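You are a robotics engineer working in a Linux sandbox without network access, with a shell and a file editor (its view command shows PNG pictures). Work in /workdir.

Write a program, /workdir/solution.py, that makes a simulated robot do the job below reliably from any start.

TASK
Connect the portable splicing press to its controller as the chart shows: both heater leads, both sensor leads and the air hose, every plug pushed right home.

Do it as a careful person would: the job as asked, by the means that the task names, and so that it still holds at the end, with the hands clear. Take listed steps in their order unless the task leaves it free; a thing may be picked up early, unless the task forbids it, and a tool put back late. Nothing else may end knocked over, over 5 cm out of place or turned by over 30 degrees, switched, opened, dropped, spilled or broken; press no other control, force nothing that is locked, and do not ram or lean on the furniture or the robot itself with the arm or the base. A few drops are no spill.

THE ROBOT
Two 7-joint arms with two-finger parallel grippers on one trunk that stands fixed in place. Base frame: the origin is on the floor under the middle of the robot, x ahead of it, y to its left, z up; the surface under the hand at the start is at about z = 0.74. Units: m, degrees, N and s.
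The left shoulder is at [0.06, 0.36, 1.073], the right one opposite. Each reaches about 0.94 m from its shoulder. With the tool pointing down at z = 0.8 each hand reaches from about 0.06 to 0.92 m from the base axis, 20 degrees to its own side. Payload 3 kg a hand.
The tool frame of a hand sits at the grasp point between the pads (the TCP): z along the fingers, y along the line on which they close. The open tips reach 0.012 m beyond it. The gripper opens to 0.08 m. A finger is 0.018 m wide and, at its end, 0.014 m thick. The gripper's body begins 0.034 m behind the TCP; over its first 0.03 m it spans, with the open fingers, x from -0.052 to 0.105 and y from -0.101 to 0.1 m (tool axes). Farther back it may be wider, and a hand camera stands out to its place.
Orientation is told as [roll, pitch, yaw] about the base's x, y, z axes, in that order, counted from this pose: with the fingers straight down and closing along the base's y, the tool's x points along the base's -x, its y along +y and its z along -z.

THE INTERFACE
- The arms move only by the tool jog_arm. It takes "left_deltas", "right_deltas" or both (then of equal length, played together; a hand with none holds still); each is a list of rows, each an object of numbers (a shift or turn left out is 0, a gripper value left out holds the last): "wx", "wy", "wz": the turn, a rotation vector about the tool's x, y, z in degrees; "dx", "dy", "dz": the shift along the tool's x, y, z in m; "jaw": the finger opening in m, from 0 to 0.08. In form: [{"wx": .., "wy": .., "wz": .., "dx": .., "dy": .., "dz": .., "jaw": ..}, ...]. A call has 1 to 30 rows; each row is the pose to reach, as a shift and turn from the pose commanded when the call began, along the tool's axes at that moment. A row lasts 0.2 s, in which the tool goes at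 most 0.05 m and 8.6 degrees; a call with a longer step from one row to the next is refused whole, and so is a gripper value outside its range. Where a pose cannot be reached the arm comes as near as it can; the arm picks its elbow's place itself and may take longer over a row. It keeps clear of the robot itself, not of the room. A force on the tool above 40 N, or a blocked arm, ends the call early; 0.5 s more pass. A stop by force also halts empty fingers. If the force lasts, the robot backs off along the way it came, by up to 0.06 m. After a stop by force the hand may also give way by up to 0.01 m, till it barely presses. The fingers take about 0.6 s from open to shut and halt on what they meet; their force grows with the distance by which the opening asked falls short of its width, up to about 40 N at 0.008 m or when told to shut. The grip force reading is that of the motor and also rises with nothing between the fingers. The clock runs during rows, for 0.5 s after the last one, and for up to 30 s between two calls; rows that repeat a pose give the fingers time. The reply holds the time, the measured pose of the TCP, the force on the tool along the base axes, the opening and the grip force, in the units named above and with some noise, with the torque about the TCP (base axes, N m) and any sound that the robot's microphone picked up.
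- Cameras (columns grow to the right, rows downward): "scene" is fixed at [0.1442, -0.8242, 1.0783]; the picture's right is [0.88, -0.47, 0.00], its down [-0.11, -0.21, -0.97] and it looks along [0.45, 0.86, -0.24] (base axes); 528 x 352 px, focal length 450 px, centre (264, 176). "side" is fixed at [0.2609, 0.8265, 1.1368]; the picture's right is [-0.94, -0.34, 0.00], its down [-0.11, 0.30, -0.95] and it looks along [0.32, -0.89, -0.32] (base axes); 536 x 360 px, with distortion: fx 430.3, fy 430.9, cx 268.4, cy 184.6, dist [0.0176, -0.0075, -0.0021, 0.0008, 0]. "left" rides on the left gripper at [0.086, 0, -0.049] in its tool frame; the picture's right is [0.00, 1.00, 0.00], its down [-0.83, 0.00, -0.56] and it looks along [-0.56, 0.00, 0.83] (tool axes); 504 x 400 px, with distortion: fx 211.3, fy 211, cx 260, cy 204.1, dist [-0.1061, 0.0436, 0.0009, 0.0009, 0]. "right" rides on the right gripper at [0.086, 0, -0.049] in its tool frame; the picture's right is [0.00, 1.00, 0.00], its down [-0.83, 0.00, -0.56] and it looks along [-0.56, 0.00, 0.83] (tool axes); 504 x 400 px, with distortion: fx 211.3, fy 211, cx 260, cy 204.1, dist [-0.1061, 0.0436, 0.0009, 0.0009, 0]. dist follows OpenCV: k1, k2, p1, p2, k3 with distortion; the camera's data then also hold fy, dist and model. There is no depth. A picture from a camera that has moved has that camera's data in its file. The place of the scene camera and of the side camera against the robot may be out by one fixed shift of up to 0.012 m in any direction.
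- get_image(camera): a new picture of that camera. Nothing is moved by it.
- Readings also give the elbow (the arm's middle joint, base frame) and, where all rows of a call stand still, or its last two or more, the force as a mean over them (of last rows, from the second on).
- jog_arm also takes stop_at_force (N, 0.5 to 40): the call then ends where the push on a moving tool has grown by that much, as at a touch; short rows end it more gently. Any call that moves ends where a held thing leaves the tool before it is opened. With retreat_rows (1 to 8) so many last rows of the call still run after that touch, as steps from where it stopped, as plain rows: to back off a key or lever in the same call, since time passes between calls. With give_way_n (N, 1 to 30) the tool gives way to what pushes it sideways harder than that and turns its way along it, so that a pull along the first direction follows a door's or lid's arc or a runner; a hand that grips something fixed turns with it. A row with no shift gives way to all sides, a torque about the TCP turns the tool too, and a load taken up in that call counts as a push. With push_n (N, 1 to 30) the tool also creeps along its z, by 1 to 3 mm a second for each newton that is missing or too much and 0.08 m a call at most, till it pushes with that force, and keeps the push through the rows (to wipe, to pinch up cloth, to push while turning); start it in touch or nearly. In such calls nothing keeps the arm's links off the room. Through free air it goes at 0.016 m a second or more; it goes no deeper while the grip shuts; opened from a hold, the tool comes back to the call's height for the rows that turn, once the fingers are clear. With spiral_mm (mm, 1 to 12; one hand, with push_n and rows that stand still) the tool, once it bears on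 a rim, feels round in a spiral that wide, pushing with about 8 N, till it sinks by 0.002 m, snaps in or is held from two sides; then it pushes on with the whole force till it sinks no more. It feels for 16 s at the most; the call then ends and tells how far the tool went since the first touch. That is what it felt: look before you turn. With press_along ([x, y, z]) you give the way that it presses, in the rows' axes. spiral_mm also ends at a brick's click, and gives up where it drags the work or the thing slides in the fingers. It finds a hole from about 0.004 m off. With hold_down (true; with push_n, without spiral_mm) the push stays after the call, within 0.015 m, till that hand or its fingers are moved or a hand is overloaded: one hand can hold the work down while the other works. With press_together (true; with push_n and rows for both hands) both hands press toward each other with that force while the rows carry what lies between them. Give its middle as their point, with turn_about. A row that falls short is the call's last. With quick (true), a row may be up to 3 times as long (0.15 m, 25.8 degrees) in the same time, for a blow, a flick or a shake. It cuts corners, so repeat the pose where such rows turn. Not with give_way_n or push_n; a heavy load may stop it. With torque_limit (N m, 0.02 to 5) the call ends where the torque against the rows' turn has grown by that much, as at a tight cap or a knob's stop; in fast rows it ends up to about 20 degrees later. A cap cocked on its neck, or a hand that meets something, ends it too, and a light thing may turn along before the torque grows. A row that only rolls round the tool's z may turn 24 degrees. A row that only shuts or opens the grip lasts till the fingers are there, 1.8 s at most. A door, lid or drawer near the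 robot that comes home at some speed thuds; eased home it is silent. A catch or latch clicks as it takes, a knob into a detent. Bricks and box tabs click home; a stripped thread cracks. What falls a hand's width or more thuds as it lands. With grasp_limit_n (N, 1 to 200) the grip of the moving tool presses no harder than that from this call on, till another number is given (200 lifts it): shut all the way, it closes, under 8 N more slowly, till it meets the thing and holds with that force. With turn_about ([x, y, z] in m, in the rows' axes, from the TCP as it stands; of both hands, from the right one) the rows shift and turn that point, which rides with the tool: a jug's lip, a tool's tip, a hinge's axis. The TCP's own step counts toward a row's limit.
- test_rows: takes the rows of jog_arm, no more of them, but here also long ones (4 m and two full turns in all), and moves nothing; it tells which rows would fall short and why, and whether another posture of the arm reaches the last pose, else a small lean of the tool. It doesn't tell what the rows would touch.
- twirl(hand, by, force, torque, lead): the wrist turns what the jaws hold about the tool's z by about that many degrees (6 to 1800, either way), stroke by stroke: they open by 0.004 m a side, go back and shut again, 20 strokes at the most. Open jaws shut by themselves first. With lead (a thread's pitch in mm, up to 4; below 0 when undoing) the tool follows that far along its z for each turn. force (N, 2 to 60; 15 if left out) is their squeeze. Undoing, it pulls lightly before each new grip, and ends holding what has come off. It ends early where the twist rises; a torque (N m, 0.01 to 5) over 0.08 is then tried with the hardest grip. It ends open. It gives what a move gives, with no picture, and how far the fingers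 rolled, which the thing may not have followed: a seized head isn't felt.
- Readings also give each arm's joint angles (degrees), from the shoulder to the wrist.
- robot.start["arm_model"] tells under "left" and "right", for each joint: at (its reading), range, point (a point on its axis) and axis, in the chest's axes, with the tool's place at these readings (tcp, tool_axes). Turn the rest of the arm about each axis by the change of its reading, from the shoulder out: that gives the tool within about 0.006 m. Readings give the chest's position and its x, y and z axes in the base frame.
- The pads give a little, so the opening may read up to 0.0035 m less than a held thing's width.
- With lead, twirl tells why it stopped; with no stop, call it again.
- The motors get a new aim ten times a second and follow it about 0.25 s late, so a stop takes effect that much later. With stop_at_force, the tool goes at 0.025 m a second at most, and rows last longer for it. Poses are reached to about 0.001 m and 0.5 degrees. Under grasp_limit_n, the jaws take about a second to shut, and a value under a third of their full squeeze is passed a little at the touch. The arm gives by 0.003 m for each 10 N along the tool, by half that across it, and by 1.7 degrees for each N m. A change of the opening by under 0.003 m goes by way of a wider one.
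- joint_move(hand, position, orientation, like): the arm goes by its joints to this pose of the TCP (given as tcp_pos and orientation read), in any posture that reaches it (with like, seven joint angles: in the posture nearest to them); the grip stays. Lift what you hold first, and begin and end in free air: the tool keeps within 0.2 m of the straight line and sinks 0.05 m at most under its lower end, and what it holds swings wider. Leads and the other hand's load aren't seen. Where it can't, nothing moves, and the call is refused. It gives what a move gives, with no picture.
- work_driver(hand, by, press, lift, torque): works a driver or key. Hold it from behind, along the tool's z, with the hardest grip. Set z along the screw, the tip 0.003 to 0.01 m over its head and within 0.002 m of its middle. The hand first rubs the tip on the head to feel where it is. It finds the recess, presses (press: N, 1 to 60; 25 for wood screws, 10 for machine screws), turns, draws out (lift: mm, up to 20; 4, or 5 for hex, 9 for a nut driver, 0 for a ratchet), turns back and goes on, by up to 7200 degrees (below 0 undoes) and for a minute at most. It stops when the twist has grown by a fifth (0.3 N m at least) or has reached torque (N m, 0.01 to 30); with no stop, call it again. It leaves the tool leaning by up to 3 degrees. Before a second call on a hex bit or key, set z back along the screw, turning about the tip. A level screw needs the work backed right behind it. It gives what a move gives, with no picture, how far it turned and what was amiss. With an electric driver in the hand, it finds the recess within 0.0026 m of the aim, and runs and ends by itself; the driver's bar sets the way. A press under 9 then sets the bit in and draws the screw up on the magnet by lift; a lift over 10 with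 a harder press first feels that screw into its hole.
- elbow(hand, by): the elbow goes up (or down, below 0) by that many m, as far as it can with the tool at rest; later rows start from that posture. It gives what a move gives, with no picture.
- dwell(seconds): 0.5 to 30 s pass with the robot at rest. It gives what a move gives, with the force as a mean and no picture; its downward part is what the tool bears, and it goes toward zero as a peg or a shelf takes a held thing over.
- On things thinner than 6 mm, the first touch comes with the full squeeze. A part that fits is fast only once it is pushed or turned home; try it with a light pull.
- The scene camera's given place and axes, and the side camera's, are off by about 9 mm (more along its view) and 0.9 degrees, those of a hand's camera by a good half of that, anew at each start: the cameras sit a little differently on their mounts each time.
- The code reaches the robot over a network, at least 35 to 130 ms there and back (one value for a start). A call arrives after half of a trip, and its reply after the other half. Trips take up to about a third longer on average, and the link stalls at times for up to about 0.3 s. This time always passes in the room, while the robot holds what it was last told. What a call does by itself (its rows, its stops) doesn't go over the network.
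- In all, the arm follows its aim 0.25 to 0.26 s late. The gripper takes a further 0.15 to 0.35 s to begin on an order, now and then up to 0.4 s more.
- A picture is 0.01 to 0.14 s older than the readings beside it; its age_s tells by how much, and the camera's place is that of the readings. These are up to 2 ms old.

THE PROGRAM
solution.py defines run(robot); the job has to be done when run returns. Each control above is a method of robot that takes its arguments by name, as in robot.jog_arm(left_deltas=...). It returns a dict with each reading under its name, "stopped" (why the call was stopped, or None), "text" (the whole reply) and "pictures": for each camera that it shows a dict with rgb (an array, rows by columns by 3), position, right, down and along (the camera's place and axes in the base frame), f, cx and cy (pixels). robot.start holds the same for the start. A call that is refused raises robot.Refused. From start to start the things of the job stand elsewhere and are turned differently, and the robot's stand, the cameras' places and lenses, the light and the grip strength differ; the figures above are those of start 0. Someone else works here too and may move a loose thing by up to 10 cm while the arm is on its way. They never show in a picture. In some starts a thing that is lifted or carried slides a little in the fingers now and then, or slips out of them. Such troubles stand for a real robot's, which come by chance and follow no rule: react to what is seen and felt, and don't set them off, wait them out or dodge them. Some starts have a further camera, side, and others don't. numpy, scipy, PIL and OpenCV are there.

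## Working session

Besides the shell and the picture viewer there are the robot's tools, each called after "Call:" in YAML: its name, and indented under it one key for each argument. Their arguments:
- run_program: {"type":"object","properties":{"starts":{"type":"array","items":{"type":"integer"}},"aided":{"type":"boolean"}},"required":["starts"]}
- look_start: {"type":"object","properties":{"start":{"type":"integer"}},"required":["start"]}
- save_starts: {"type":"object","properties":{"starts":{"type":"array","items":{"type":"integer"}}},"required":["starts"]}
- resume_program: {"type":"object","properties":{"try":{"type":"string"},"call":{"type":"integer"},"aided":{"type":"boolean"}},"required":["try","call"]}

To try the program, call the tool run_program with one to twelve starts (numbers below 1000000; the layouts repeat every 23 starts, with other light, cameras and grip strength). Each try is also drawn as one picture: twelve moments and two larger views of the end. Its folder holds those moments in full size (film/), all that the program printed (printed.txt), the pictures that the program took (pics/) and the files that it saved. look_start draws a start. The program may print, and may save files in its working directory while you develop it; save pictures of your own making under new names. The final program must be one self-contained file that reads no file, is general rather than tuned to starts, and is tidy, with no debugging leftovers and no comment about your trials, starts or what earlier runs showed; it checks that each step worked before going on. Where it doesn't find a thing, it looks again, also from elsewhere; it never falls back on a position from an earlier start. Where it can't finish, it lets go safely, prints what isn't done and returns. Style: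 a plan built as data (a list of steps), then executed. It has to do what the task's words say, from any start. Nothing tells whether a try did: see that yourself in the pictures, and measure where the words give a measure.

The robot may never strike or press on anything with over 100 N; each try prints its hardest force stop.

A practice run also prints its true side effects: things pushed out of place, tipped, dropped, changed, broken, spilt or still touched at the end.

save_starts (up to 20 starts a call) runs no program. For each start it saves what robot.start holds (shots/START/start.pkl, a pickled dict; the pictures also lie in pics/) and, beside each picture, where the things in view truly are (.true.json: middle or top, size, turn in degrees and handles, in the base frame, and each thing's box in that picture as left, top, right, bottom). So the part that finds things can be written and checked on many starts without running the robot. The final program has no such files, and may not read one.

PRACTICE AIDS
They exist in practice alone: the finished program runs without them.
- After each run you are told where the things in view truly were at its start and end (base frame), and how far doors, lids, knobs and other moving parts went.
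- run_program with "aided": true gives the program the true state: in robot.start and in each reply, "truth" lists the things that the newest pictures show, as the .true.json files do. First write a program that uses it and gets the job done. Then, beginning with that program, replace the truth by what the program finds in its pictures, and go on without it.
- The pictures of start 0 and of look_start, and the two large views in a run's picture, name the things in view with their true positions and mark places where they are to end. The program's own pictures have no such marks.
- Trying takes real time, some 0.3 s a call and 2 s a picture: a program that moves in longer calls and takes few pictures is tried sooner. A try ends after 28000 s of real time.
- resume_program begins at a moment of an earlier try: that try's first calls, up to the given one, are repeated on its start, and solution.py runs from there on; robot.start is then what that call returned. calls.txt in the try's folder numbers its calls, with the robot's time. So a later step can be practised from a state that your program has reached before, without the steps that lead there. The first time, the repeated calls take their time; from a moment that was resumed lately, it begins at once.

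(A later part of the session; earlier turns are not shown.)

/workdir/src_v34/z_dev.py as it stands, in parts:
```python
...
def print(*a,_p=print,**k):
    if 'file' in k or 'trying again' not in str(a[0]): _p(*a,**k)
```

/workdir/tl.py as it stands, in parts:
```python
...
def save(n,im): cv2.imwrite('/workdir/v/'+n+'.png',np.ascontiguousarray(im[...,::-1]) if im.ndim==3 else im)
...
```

Call:
run_program:
  starts: [239,300,302,305,307,309,311,313,315,318,321]

```text
start 239: the program ran to its end; ended at 831 s after 383 calls; force stops 0; side effects: none; picture: runs/036_start239/film.png
truly, at the start (base frame, m): red heater lead middle [0.671, 0.007, 0.744]; red heater plug middle [0.651, 0.303, 0.75], turned 4.0 degrees; red heater plug middle [0.692, -0.289, 0.75], turned -176.0 degrees; black heater lead middle [0.588, 0.019, 0.744]; black heater plug middle [0.56, 0.315, 0.75], turned 6.0 degrees; black heater plug middle [0.615, -0.276, 0.75], turned -175.0 degrees; blue air hose middle [0.742, -0.001, 0.744]; blue air plug middle [0.725, 0.292, 0.748], turned -177.0 degrees; blue air plug middle [0.759, -0.294, 0.748], turned -177.0 degrees; green sensor lead middle [0.558, -0.148, 0.743]; green sensor plug middle [0.541, 0.144, 0.747], turned 9.0 degrees; green sensor plug middle [0.556, -0.441, 0.747], turned 179.0 degrees; yellow sensor lead middle [0.649, -0.077, 0.743]; yellow sensor plug middle [0.62, 0.215, 0.747], turned 6.0 degrees; yellow sensor plug middle [0.676, -0.369, 0.747], turned -175.0 degrees; portable splicing press middle [0.819, 0.102, 0.824], turned -91.0 degrees
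truly, at the end (base frame, m): red heater lead middle [0.732, 0.031, 0.814]; red heater plug middle [0.745, 0.208, 0.84], turned -87.0 degrees; red heater plug middle [0.865, -0.124, 0.818], turned 167.0 degrees; black heater lead middle [0.755, -0.019, 0.832]; black heater plug middle [0.744, 0.158, 0.785], turned -90.0 degrees; black heater plug middle [0.858, -0.176, 0.818], turned 161.0 degrees; blue air hose middle [0.746, -0.052, 0.836]; blue air plug middle [0.746, 0.103, 0.879], turned -83.0 degrees; blue air plug middle [0.851, -0.227, 0.815], turned 102.0 degrees; green sensor lead middle [0.751, -0.105, 0.803]; green sensor plug middle [0.745, 0.048, 0.84], turned -88.0 degrees; green sensor plug middle [0.844, -0.279, 0.815], turned 127.0 degrees; yellow sensor lead middle [0.737, -0.161, 0.793]; yellow sensor plug middle [0.744, -0.001, 0.785], turned -91.0 degrees; yellow sensor plug middle [0.837, -0.33, 0.815], turned -178.0 degrees

start 300: the program ran to its end; ended at 918 s after 440 calls; force stops 1, the hardest at 40 N; side effects: none; picture: runs/036_start300/film.png
truly, at the start (base frame, m): red heater lead middle [0.527, 0.011, 0.744]; red heater plug middle [0.518, 0.307, 0.75], turned 2.0 degrees; red heater plug middle [0.536, -0.285, 0.75], turned -178.0 degrees; black heater lead middle [0.445, -0.042, 0.745]; black heater plug middle [0.454, 0.254, 0.75], turned 180.0 degrees; black heater plug middle [0.467, -0.337, 0.75], turned 9.0 degrees; blue air hose middle [0.562, -0.082, 0.744]; blue air plug middle [0.556, 0.212, 0.748], turned -179.0 degrees; blue air plug middle [0.569, -0.375, 0.748], turned -179.0 degrees; green sensor lead middle [0.378, -0.114, 0.743]; green sensor plug middle [0.373, 0.179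, 0.747], turned 1.0 degrees; green sensor plug middle [0.383, -0.408, 0.747], turned -179.0 degrees; yellow sensor lead middle [0.458, -0.207, 0.743]; yellow sensor plug middle [0.49, 0.082, 0.747], turned -4.0 degrees; yellow sensor plug middle [0.429, -0.497, 0.747], turned 176.0 degrees; press controller middle [0.731, -0.21, 0.806], turned -95.0 degrees
truly, at the end (base frame, m): red heater lead middle [0.599, 0.057, 0.812]; red heater plug middle [0.651, 0.225, 0.84], turned -96.0 degrees; red heater plug middle [0.717, -0.105, 0.818], turned -180.0 degrees; black heater lead middle [0.61, 0.009, 0.842]; black heater plug middle [0.642, 0.176, 0.785], turned 78.0 degrees; black heater plug middle [0.713, -0.157, 0.818], turned -141.0 degrees; blue air hose middle [0.618, -0.02, 0.84]; blue air plug middle [0.636, 0.122, 0.88], turned 76.0 degrees; blue air plug middle [0.709, -0.208, 0.815], turned 155.0 degrees; green sensor lead middle [0.587, -0.09, 0.806]; green sensor plug middle [0.626, 0.068, 0.84], turned -90.0 degrees; green sensor plug middle [0.704, -0.26, 0.815], turned 156.0 degrees; yellow sensor lead middle [0.61, -0.154, 0.795]; yellow sensor plug middle [0.617, 0.019, 0.785], turned 81.0 degrees; yellow sensor plug middle [0.7, -0.312, 0.815], turned -126.0 degrees

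start 302: the program ran to its end; ended at 1059 s after 522 calls; force stops 0; side effects: none; picture: runs/036_start302/film.png
truly, at the start (base frame, m): red heater lead middle [0.609, 0.083, 0.744]; red heater plug middle [0.653, 0.376, 0.75], turned -9.0 degrees; red heater plug middle [0.564, -0.21, 0.75], turned 171.0 degrees; black heater lead middle [0.539, 0.078, 0.744]; black heater plug middle [0.578, 0.371, 0.75], turned -8.0 degrees; black heater plug middle [0.502, -0.217, 0.75], turned 173.0 degrees; blue air hose middle [0.755, -0.105, 0.744]; blue air plug middle [0.69, 0.181, 0.748], turned -167.0 degrees; blue air plug middle [0.82, -0.391, 0.748], turned -167.0 degrees; green sensor lead middle [0.466, 0.024, 0.743]; green sensor plug middle [0.495, 0.316, 0.747], turned -6.0 degrees; green sensor plug middle [0.436, -0.268, 0.747], turned 174.0 degrees; yellow sensor lead middle [0.505, -0.113, 0.745]; yellow sensor plug middle [0.659, 0.112, 0.747], turned 124.0 degrees; yellow sensor plug middle [0.437, -0.393, 0.747], turned -12.0 degrees; portable splicing press middle [0.788, 0.172, 0.824], turned -92.0 degrees
truly, at the end (base frame, m): red heater lead middle [0.64, 0.126, 0.807]; red heater plug middle [0.715, 0.28, 0.839], turned -86.0 degrees; red heater plug middle [0.712, -0.044, 0.818], turned 142.0 degrees; black heater lead middle [0.639, 0.074, 0.805]; black heater plug middle [0.715, 0.23, 0.785], turned -87.0 degrees; black heater plug middle [0.717, -0.096, 0.818], turned 173.0 degrees; blue air hose middle [0.66, 0.026, 0.849]; blue air plug middle [0.715, 0.175, 0.88], turned -90.0 degrees; blue air plug middle [0.723, -0.148, 0.815], turned 110.0 degrees; green sensor lead middle [0.646, -0.023, 0.801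]; green sensor plug middle [0.713, 0.12, 0.84], turned 81.0 degrees; green sensor plug middle [0.727, -0.199, 0.815], turned 171.0 degrees; yellow sensor lead middle [0.648, -0.061, 0.792]; yellow sensor plug middle [0.711, 0.07, 0.785], turned -93.0 degrees; yellow sensor plug middle [0.732, -0.251, 0.815], turned 160.0 degrees

start 305: the program ran to its end; ended at 803 s after 372 calls; force stops 0; side effects: none; picture: runs/036_start305/film.png
truly, at the start (base frame, m): red heater lead middle [0.627, 0.051, 0.745]; red heater plug middle [0.628, 0.347, 0.75], turned -180.0 degrees; red heater plug middle [0.63, -0.246, 0.75], turned 1.0 degrees; black heater lead middle [0.533, 0.055, 0.746]; black heater plug middle [0.512, 0.35, 0.75], turned -177.0 degrees; black heater plug middle [0.604, -0.23, 0.75], turned 20.0 degrees; blue air hose middle [0.68, -0.065, 0.744]; blue air plug middle [0.656, 0.228, 0.748], turned -175.0 degrees; blue air plug middle [0.704, -0.357, 0.748], turned -176.0 degrees; green sensor lead middle [0.489, -0.015, 0.743]; green sensor plug middle [0.489, 0.279, 0.747], turned 0.0 degrees; green sensor plug middle [0.488, -0.308, 0.747], turned 180.0 degrees; yellow sensor lead middle [0.556, -0.044, 0.743]; yellow sensor plug middle [0.584, 0.248, 0.747], turned -5.0 degrees; yellow sensor plug middle [0.527, -0.336, 0.747], turned 0.0 degrees; portable splicing press middle [0.804, 0.141, 0.824], turned -89.0 degrees
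truly, at the end (base frame, m): red heater lead middle [0.672, 0.074, 0.824]; red heater plug middle [0.727, 0.244, 0.84], turned -84.0 degrees; red heater plug middle [0.782, -0.093, 0.818], turned 149.0 degrees; black heater lead middle [0.695, 0.019, 0.844]; black heater plug middle [0.728, 0.195, 0.785], turned 88.0 degrees; black heater plug middle [0.786, -0.145, 0.818], turned -170.0 degrees; blue air hose middle [0.699, -0.016, 0.837]; blue air plug middle [0.731, 0.14, 0.879], turned -79.0 degrees; blue air plug middle [0.789, -0.197, 0.815], turned 109.0 degrees; green sensor lead middle [0.696, -0.069, 0.808]; green sensor plug middle [0.733, 0.085, 0.84], turned 85.0 degrees; green sensor plug middle [0.792, -0.249, 0.815], turned 173.0 degrees; yellow sensor lead middle [0.723, -0.091, 0.841]; yellow sensor plug middle [0.734, 0.035, 0.785], turned 87.0 degrees; yellow sensor plug middle [0.795, -0.301, 0.815], turned -8.0 degrees

start 307: the program ran to its end; ended at 1036 s after 493 calls; force stops 0; side effects: none; picture: runs/036_start307/film.png
truly, at the start (base frame, m): red heater lead middle [0.625, 0.111, 0.744]; red heater plug middle [0.654, 0.406, 0.75], turned -6.0 degrees; red heater plug middle [0.596, -0.184, 0.75], turned 174.0 degrees; black heater lead middle [0.542, 0.001, 0.745]; black heater plug middle [0.5, 0.294, 0.75], turned -173.0 degrees; black heater plug middle [0.59, -0.291, 0.75], turned 9.0 degrees; blue air hose middle [0.631, -0.083, 0.744]; blue air plug middle [0.664, 0.208, 0.748], turned 173.0 degrees; blue air plug middle [0.597, -0.375, 0.748], turned 173.0 degrees; green sensor lead middle [0.441, 0.022, 0.743]; green sensor plug middle [0.426, 0.315, 0.747], turned 3.0 degrees; green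 sensor plug middle [0.456, -0.271, 0.747], turned -177.0 degrees; yellow sensor lead middle [0.546, -0.091, 0.743]; yellow sensor plug middle [0.53, 0.2, 0.747], turned -168.0 degrees; yellow sensor plug middle [0.558, -0.383, 0.747], turned -178.0 degrees; portable splicing press middle [0.764, 0.138, 0.824], turned -91.0 degrees
truly, at the end (base frame, m): red heater lead middle [0.633, 0.074, 0.824]; red heater plug middle [0.69, 0.244, 0.84], turned -89.0 degrees; red heater plug middle [0.742, -0.096, 0.818], turned 152.0 degrees; black heater lead middle [0.654, 0.018, 0.845]; black heater plug middle [0.689, 0.193, 0.785], turned -91.0 degrees; black heater plug middle [0.737, -0.148, 0.818], turned 178.0 degrees; blue air hose middle [0.653, -0.015, 0.836]; blue air plug middle [0.692, 0.139, 0.88], turned -86.0 degrees; blue air plug middle [0.733, -0.2, 0.815], turned 100.0 degrees; green sensor lead middle [0.648, -0.07, 0.802]; green sensor plug middle [0.691, 0.084, 0.84], turned -82.0 degrees; green sensor plug middle [0.729, -0.252, 0.815], turned 149.0 degrees; yellow sensor lead middle [0.681, -0.122, 0.827]; yellow sensor plug middle [0.69, 0.034, 0.785], turned 88.0 degrees; yellow sensor plug middle [0.724, -0.304, 0.815], turned -35.0 degrees

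start 309: the program ran to its end; ended at 807 s after 382 calls; force stops 0; side effects: none; picture: runs/036_start309/film.png
truly, at the start (base frame, m): red heater lead middle [0.639, 0.081, 0.744]; red heater plug middle [0.642, 0.378, 0.75], turned -1.0 degrees; red heater plug middle [0.636, -0.215, 0.75], turned 179.0 degrees; black heater lead middle [0.557, 0.077, 0.744]; black heater plug middle [0.557, 0.373, 0.75], turned 0.0 degrees; black heater plug middle [0.556, -0.22, 0.75], turned 180.0 degrees; blue air hose middle [0.696, 0.072, 0.744]; blue air plug middle [0.712, 0.365, 0.748], turned 177.0 degrees; blue air plug middle [0.68, -0.221, 0.748], turned 177.0 degrees; green sensor lead middle [0.501, 0.073, 0.743]; green sensor plug middle [0.514, 0.366, 0.747], turned -2.0 degrees; green sensor plug middle [0.488, -0.22, 0.747], turned 177.0 degrees; yellow sensor lead middle [0.595, 0.088, 0.743]; yellow sensor plug middle [0.601, 0.381, 0.747], turned -1.0 degrees; yellow sensor plug middle [0.59, -0.206, 0.747], turned 179.0 degrees; press controller middle [0.797, -0.07, 0.806], turned -96.0 degrees
truly, at the end (base frame, m): red heater lead middle [0.701, 0.198, 0.812]; red heater plug middle [0.757, 0.355, 0.84], turned -84.0 degrees; red heater plug middle [0.786, 0.036, 0.818], turned 132.0 degrees; black heater lead middle [0.711, 0.141, 0.805]; black heater plug middle [0.761, 0.305, 0.785], turned -83.0 degrees; black heater plug middle [0.78, -0.016, 0.818], turned 160.0 degrees; blue air hose middle [0.701, 0.114, 0.825]; blue air plug middle [0.768, 0.251, 0.88], turned 90.0 degrees; blue air plug middle [0.775, -0.067, 0.815], turned 127.0 degrees; green sensor lead middle [0.706, 0.051, 0.804]; green sensor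 plug middle [0.772, 0.196, 0.84], turned 67.0 degrees; green sensor plug middle [0.77, -0.119, 0.815], turned 160.0 degrees; yellow sensor lead middle [0.696, 0.028, 0.795]; yellow sensor plug middle [0.776, 0.146, 0.785], turned -87.0 degrees; yellow sensor plug middle [0.764, -0.171, 0.815], turned 127.0 degrees

start 311: the program ran to its end; ended at 975 s after 446 calls; force stops 0; side effects: none; picture: runs/036_start311/film.png
truly, at the start (base frame, m): red heater lead middle [0.612, 0.122, 0.744]; red heater plug middle [0.616, 0.418, 0.75], turned 179.0 degrees; red heater plug middle [0.607, -0.174, 0.75], turned 179.0 degrees; black heater lead middle [0.446, 0.059, 0.744]; black heater plug middle [0.451, 0.356, 0.75], turned -1.0 degrees; black heater plug middle [0.44, -0.237, 0.75], turned 179.0 degrees; blue air hose middle [0.512, -0.082, 0.745]; blue air plug middle [0.567, 0.207, 0.748], turned 175.0 degrees; blue air plug middle [0.448, -0.369, 0.748], turned -11.0 degrees; green sensor lead middle [0.536, 0.052, 0.744]; green sensor plug middle [0.505, 0.341, 0.747], turned 3.0 degrees; green sensor plug middle [0.544, -0.238, 0.747], turned -179.0 degrees; yellow sensor lead middle [0.53, -0.032, 0.743]; yellow sensor plug middle [0.478, 0.251, 0.747], turned -169.0 degrees; yellow sensor plug middle [0.584, -0.313, 0.747], turned -1.0 degrees; portable splicing press middle [0.686, 0.168, 0.824], turned -85.0 degrees
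truly, at the end (base frame, m): red heater lead middle [0.576, 0.089, 0.819]; red heater plug middle [0.602, 0.266, 0.84], turned -83.0 degrees; red heater plug middle [0.707, -0.061, 0.818], turned 164.0 degrees; black heater lead middle [0.589, 0.043, 0.829]; black heater plug middle [0.606, 0.216, 0.785], turned -82.0 degrees; black heater plug middle [0.711, -0.113, 0.818], turned 166.0 degrees; blue air hose middle [0.605, 0.001, 0.848]; blue air plug middle [0.614, 0.162, 0.88], turned 71.0 degrees; blue air plug middle [0.715, -0.164, 0.815], turned 136.0 degrees; green sensor lead middle [0.619, -0.041, 0.805]; green sensor plug middle [0.618, 0.107, 0.84], turned -83.0 degrees; green sensor plug middle [0.72, -0.216, 0.815], turned 149.0 degrees; yellow sensor lead middle [0.612, -0.088, 0.792]; yellow sensor plug middle [0.623, 0.057, 0.785], turned 94.0 degrees; yellow sensor plug middle [0.724, -0.268, 0.815], turned 171.0 degrees

start 313: the program ran to its end; ended at 809 s after 377 calls; force stops 0; side effects: none; picture: runs/036_start313/film.png
truly, at the start (base frame, m): red heater lead middle [0.519, 0.163, 0.745]; red heater plug middle [0.517, 0.46, 0.75], turned -179.0 degrees; red heater plug middle [0.524, -0.133, 0.75], turned 2.0 degrees; black heater lead middle [0.449, 0.115, 0.745]; black heater plug middle [0.439, 0.411, 0.75], turned 1.0 degrees; black heater plug middle [0.454, -0.181, 0.75], turned -179.0 degrees; blue air hose middle [0.499, -0.015, 0.747]; blue air plug middle [0.582, 0.264, 0.748], turned 158.0 degrees; blue air plug middle [0.453, -0.304, 0.748], turned -10.0 degrees; green sensor lead middle [0.393, 0.143, 0.743]; green sensor plug middle [0.393, 0.436, 0.747], turned 0.0 degrees; green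 sensor plug middle [0.393, -0.151, 0.747], turned 180.0 degrees; yellow sensor lead middle [0.534, -0.026, 0.743]; yellow sensor plug middle [0.495, 0.262, 0.747], turned -4.0 degrees; yellow sensor plug middle [0.582, -0.314, 0.747], turned -172.0 degrees; portable splicing press middle [0.719, 0.281, 0.824], turned -87.0 degrees
truly, at the end (base frame, m): red heater lead middle [0.583, 0.223, 0.805]; red heater plug middle [0.638, 0.382, 0.839], turned -75.0 degrees; red heater plug middle [0.671, 0.066, 0.818], turned 145.0 degrees; black heater lead middle [0.582, 0.171, 0.82]; black heater plug middle [0.64, 0.332, 0.784], turned -74.0 degrees; black heater plug middle [0.671, 0.014, 0.818], turned 166.0 degrees; blue air hose middle [0.593, 0.133, 0.844]; blue air plug middle [0.646, 0.277, 0.88], turned 90.0 degrees; blue air plug middle [0.671, -0.038, 0.815], turned 166.0 degrees; green sensor lead middle [0.584, 0.081, 0.803]; green sensor plug middle [0.649, 0.222, 0.84], turned 82.0 degrees; green sensor plug middle [0.672, -0.09, 0.815], turned 165.0 degrees; yellow sensor lead middle [0.604, 0.024, 0.802]; yellow sensor plug middle [0.652, 0.173, 0.785], turned 93.0 degrees; yellow sensor plug middle [0.671, -0.142, 0.815], turned 165.0 degrees

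start 315: the program ran to its end; ended at 1045 s after 488 calls; force stops 0; side effects: none; picture: runs/036_start315/film.png
truly, at the start (base frame, m): red heater lead middle [0.617, 0.055, 0.747]; red heater plug middle [0.627, 0.351, 0.75], turned -2.0 degrees; red heater plug middle [0.569, -0.235, 0.75], turned 162.0 degrees; black heater lead middle [0.595, -0.074, 0.745]; black heater plug middle [0.547, 0.219, 0.75], turned -171.0 degrees; black heater plug middle [0.64, -0.367, 0.75], turned 6.0 degrees; blue air hose middle [0.73, -0.123, 0.744]; blue air plug middle [0.669, 0.164, 0.748], turned -168.0 degrees; blue air plug middle [0.791, -0.41, 0.748], turned -168.0 degrees; green sensor lead middle [0.481, 0.039, 0.743]; green sensor plug middle [0.48, 0.332, 0.747], turned 0.0 degrees; green sensor plug middle [0.482, -0.255, 0.747], turned -180.0 degrees; yellow sensor lead middle [0.589, -0.074, 0.743]; yellow sensor plug middle [0.584, 0.219, 0.747], turned 1.0 degrees; yellow sensor plug middle [0.593, -0.368, 0.747], turned -179.0 degrees; portable splicing press middle [0.818, 0.196, 0.824], turned -78.0 degrees
truly, at the end (base frame, m): red heater lead middle [0.701, 0.118, 0.804]; red heater plug middle [0.722, 0.283, 0.84], turned -74.0 degrees; red heater plug middle [0.812, -0.022, 0.818], turned 156.0 degrees; black heater lead middle [0.717, 0.071, 0.813]; black heater plug middle [0.732, 0.234, 0.785], turned 102.0 degrees; black heater plug middle [0.804, -0.073, 0.818], turned -174.0 degrees; blue air hose middle [0.708, 0.048, 0.83]; blue air plug middle [0.747, 0.181, 0.88], turned 105.0 degrees; blue air plug middle [0.795, -0.124, 0.815], turned -177.0 degrees; green sensor lead middle [0.708, -0.018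, 0.804]; green sensor plug middle [0.758, 0.128, 0.84], turned 71.0 degrees; green sensor plug middle [0.787, -0.176, 0.815], turned 160.0 degrees; yellow sensor lead middle [0.7, -0.076, 0.784]; yellow sensor plug middle [0.769, 0.079, 0.785], turned -77.0 degrees; yellow sensor plug middle [0.779, -0.227, 0.815], turned 176.0 degrees
the fingers missed the yellow plug; trying again
the fingers missed the yellow plug; trying again

start 318: the program ran to its end; ended at 861 s after 408 calls; force stops 0; side effects: none; picture: runs/036_start318/film.png
truly, at the start (base frame, m): red heater lead middle [0.623, 0.072, 0.744]; red heater plug middle [0.606, 0.368, 0.75], turned 3.0 degrees; red heater plug middle [0.639, -0.224, 0.75], turned -177.0 degrees; black heater lead middle [0.542, -0.008, 0.744]; black heater plug middle [0.545, 0.288, 0.75], turned -1.0 degrees; black heater plug middle [0.538, -0.305, 0.75], turned 1.0 degrees; blue air hose middle [0.666, -0.05, 0.744]; blue air plug middle [0.668, 0.243, 0.748], turned 179.0 degrees; blue air plug middle [0.664, -0.344, 0.748], turned 179.0 degrees; green sensor lead middle [0.5, 0.009, 0.743]; green sensor plug middle [0.51, 0.302, 0.747], turned -3.0 degrees; green sensor plug middle [0.488, -0.282, 0.747], turned -176.0 degrees; yellow sensor lead middle [0.506, -0.121, 0.743]; yellow sensor plug middle [0.48, 0.168, 0.747], turned -5.0 degrees; yellow sensor plug middle [0.536, -0.411, 0.747], turned -174.0 degrees; portable splicing press middle [0.795, 0.133, 0.824], turned -89.0 degrees
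truly, at the end (base frame, m): red heater lead middle [0.674, 0.07, 0.816]; red heater plug middle [0.718, 0.237, 0.84], turned -86.0 degrees; red heater plug middle [0.801, -0.079, 0.818], turned 175.0 degrees; black heater lead middle [0.697, 0.021, 0.836]; black heater plug middle [0.718, 0.187, 0.785], turned -83.0 degrees; black heater plug middle [0.791, -0.129, 0.818], turned -179.0 degrees; blue air hose middle [0.698, -0.008, 0.83]; blue air plug middle [0.722, 0.132, 0.879], turned -78.0 degrees; blue air plug middle [0.781, -0.18, 0.815], turned 106.0 degrees; green sensor lead middle [0.697, -0.069, 0.805]; green sensor plug middle [0.723, 0.077, 0.84], turned -85.0 degrees; green sensor plug middle [0.77, -0.231, 0.815], turned 139.0 degrees; yellow sensor lead middle [0.67, -0.106, 0.793]; yellow sensor plug middle [0.723, 0.027, 0.785], turned -90.0 degrees; yellow sensor plug middle [0.76, -0.282, 0.815], turned 154.0 degrees

start 321: the program ran to its end; ended at 1167 s after 530 calls; force stops 0; side effects: none; picture: runs/036_start321/film.png
truly, at the start (base frame, m): red heater lead middle [0.684, 0.065, 0.745]; red heater plug middle [0.685, 0.362, 0.75], turned -180.0 degrees; red heater plug middle [0.692, -0.231, 0.75], turned 1.0 degrees; black heater lead middle [0.598, 0.01, 0.744]; black heater plug middle [0.598, 0.307, 0.75], turned 0.0 degrees; black heater plug middle [0.598, -0.287, 0.75], turned -180.0 degrees; blue air hose middle [0.762, -0.109, 0.744]; blue air plug middle [0.728, 0.182, 0.748], turned -174.0 degrees; blue air plug middle [0.795, -0.401, 0.748], turned -174.0 degrees; green sensor lead middle [0.561, -0.07, 0.743]; green sensor plug middle [0.54, 0.222, 0.747], turned 4.0 degrees;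 green sensor plug middle [0.581, -0.363, 0.747], turned -176.0 degrees; yellow sensor lead middle [0.68, 0.016, 0.743]; yellow sensor plug middle [0.72, 0.307, 0.747], turned -6.0 degrees; yellow sensor plug middle [0.644, -0.275, 0.747], turned 173.0 degrees; portable splicing press middle [0.835, 0.151, 0.824], turned -91.0 degrees
truly, at the end (base frame, m): red heater lead middle [0.711, 0.092, 0.844]; red heater plug middle [0.761, 0.258, 0.84], turned -97.0 degrees; red heater plug middle [0.837, -0.072, 0.818], turned 2.0 degrees; black heater lead middle [0.731, 0.033, 0.805]; black heater plug middle [0.76, 0.207, 0.785], turned -81.0 degrees; black heater plug middle [0.841, -0.124, 0.818], turned 179.0 degrees; blue air hose middle [0.741, -0.004, 0.832]; blue air plug middle [0.762, 0.152, 0.879], turned -84.0 degrees; blue air plug middle [0.846, -0.176, 0.815], turned 111.0 degrees; green sensor lead middle [0.733, -0.055, 0.815]; green sensor plug middle [0.761, 0.097, 0.84], turned -79.0 degrees; green sensor plug middle [0.849, -0.228, 0.815], turned 163.0 degrees; yellow sensor lead middle [0.756, -0.073, 0.808]; yellow sensor plug middle [0.761, 0.048, 0.785], turned -90.0 degrees; yellow sensor plug middle [0.854, -0.28, 0.815], turned -150.0 degrees
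```

```bash
cd /workdir && cat seatchk.py && head -2 ends033.txt; cat > ends036.txt <<'E'
239 745 208 840 865 -124 818 744 158 785 858 -176 818 746 103 879 851 -227 815 745 48 840 844 -279 815 744 -1 785 837 -330 815
300 651 225 840 717 -105 818 642 176 785 713 -157 818 636 122 880 709 -208 815 626 68 840 704 -260 815 617 19 785 700 -312 815
302 715 280 839 712 -44 818 715 230 785 717 -96 818 715 175 880 723 -148 815 713 120 840 727 -199 815 711 70 785 732 -251 815
305 727 244 840 782 -93 818 728 195 785 786 -145 818 731 140 879 789 -197 815 733 85 840 792 -249 815 734 35 785 795 -301 815
307 690 244 840 742 -96 818 689 193 785 737 -148 818 692 139 880 733 -200 815 691 84 840 729 -252 815 690 34 785 724 -304 815
309 757 355 840 786 36 818 761 305 785 780 -16 818 768 251 880 775 -67 815 772 196 840 770 -119 815 776 146 785 764 -171 815
311 602 266 840 707 -61 818 606 216 785 711 -113 818 614 162 880 715 -164 815 618 107 840 720 -216 815 623 57 785 724 -268 815
313 638 382 839 671 66 818 640 332 784 671 14 818 646 277 880 671 -38 815 649 222 840 672 -90 815 652 173 785 671 -142 815
315 722 283 840 812 -22 818 732 234 785 804 -73 818 747 181 880 795 -124 815 758 128 840 787 -176 815 769 79 785 779 -227 815
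318 718 237 840 801 -79 818 718 187 785 791 -129 818 722 132 879 781 -180 815 723 77 840 770 -231 815 723 27 785 760 -282 815
321 761 258 840 837 -72 818 760 207 785 841 -124 818 762 152 879 846 -176 815 761 97 840 849 -228 815 761 48 785 854 -280 815
E
python seatchk.py ends036.txt; for d in runs/036_*; do echo "$d: $(cat $d/printed.txt | tr '\n' '|')"; done; grep -n -i "stop\|force" runs/036_start300/calls.txt | head; ls runs/036_start300 runs/036_start300/film; cmp solution.py solution_v34_final.py && echo same
python - <<'E'
from PIL import Image
import glob
ims=[]
for s in [239,300,302,305,307,309,311,313,315,318,321]:
    m=Image.open(f'runs/036_start{s}/film.png').convert('RGB'); ims.append(m)
print(ims[0].size)
E
```

```text
import numpy as np,sys
# rows: start, then per colour (red, black, blue, green, yellow) press xyz and controller xyz
SP=np.array([(-.017,.105,.1),(-.017,.055,.045),(-.014,0,.14),(-.014,-.055,.1),(-.014,-.105,.045)])
SC=np.array([(0,.104,.0788),(0,.052,.0788),(0,0,.0758),(0,-.052,.0758),(0,-.104,.0758)])
def fit(P,S):
    a=P[:,:2]-P[:,:2].mean(0); b=S[:,:2]-S[:,:2].mean(0)
    t=np.arctan2((b[:,0]*a[:,1]-b[:,1]*a[:,0]).sum(),(a*b).sum()); R=np.array([[np.cos(t),-np.sin(t)],[np.sin(t),np.cos(t)]])
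    return np.abs(a@R-b).max()*1e3, np.abs(P[:,2]-.74-S[:,2]).max()*1e3
for line in open(sys.argv[1]):
    v=line.split(); P=np.array(v[1:],float).reshape(5,2,3)/1e3
    print(v[0],'press off %.1f mm, z %.1f'%fit(P[:,0],SP),'| controller off %.1f mm, depth %.1f'%fit(P[:,1],SC))
162 651 225 840 718 -105 818 642 176 785 714 -157 818 636 122 880 709 -208 815 626 68 840 704 -260 815 617 19 785 700 -312 815
163 632 380 839 675 43 818 633 330 785 675 -8 818 637 275 880 675 -61 815 638 220 840 676 -113 815 639 170 785 676 -164 815
239 press off 0.8 mm, z 1.0 | controller off 0.3 mm, depth 0.8
300 press off 0.7 mm, z 0.0 | controller off 0.4 mm, depth 0.8
302 press off 1.0 mm, z 1.0 | controller off 0.8 mm, depth 0.8
305 press off 0.8 mm, z 1.0 | controller off 0.4 mm, depth 0.8
307 press off 0.8 mm, z 0.0 | controller off 0.4 mm, depth 0.8
309 press off 0.3 mm, z 0.0 | controller off 0.4 mm, depth 0.8
311 press off 0.5 mm, z 0.0 | controller off 0.4 mm, depth 0.8
313 press off 0.6 mm, z 1.0 | controller off 0.7 mm, depth 0.8
315 press off 0.6 mm, z 0.0 | controller off 0.5 mm, depth 0.8
318 press off 0.4 mm, z 1.0 | controller off 0.8 mm, depth 0.8
321 press off 0.6 mm, z 1.0 | controller off 0.6 mm, depth 0.8
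runs/036_start239: 
runs/036_start300: 
runs/036_start302: 
runs/036_start305: 
runs/036_start307: 
runs/036_start309: 
runs/036_start311: 
runs/036_start313: 
runs/036_start315: the fingers missed the yellow plug; trying again|the fingers missed the yellow plug; trying again|
runs/036_start318: 
runs/036_start321: 
runs/036_start300:
calls.txt
film
film.png
pics
printed.txt
solution.py

runs/036_start300/film:
00_0s.png
01_27s.png
02_75s.png
03_102s.png
04_147s.png
05_195s.png
06_281s.png
07_358s.png
08_450s.png
09_559s.png
10_779s.png
11_918s.png
same
(1280, 1000)
```

View /workdir/runs/036_start300/film.png

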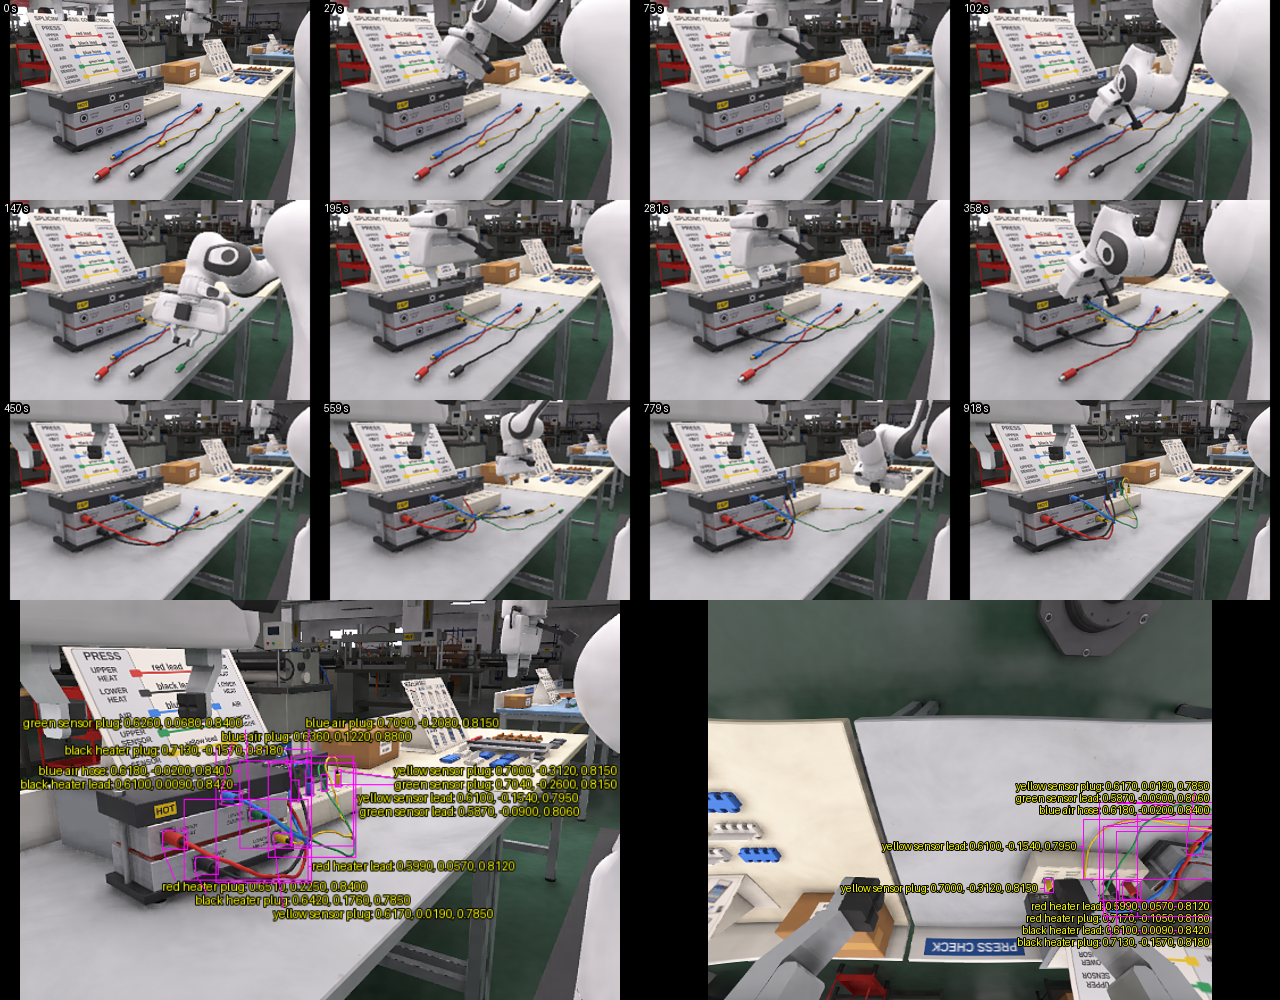

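```bash
cd /workdir && python - <<'E'
from PIL import Image, ImageDraw
import glob
S=[239,300,302,305,307,309,311,313,315,318,321]
o=Image.new('RGB',(500*4,335*3))
for i,s in enumerate(S):
    m=Image.open(sorted(glob.glob(f'runs/036_start{s}/film/11_*.png'))[0]).convert('RGB').resize((500,335)); ImageDraw.Draw(m).text((4,4),str(s),fill=(255,255,0)); o.paste(m,((i%4)*500,(i//4)*335))
o.save('v/a.png')
E
grep -n "open(\|pickle\|truth\|imwrite\|\.save(" solution.py
```

```text
(no output)
```

View /workdir/v/a.png

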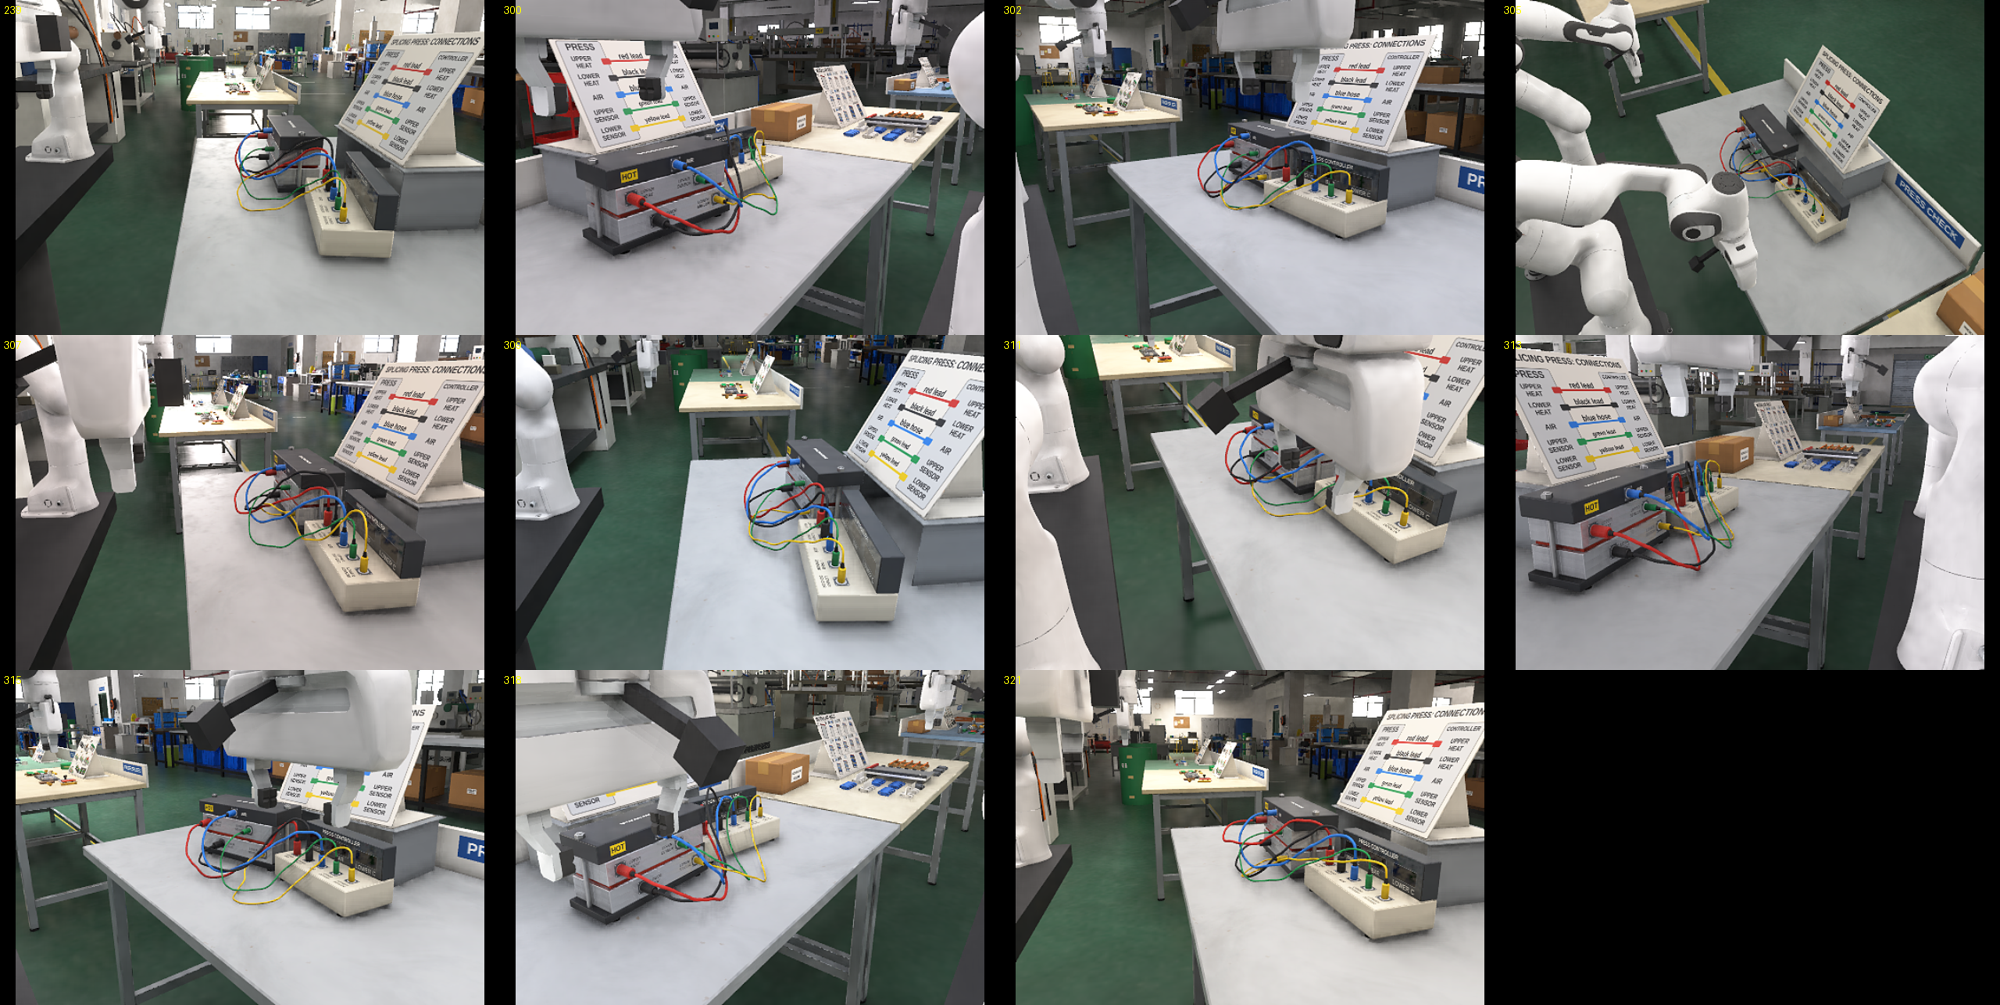

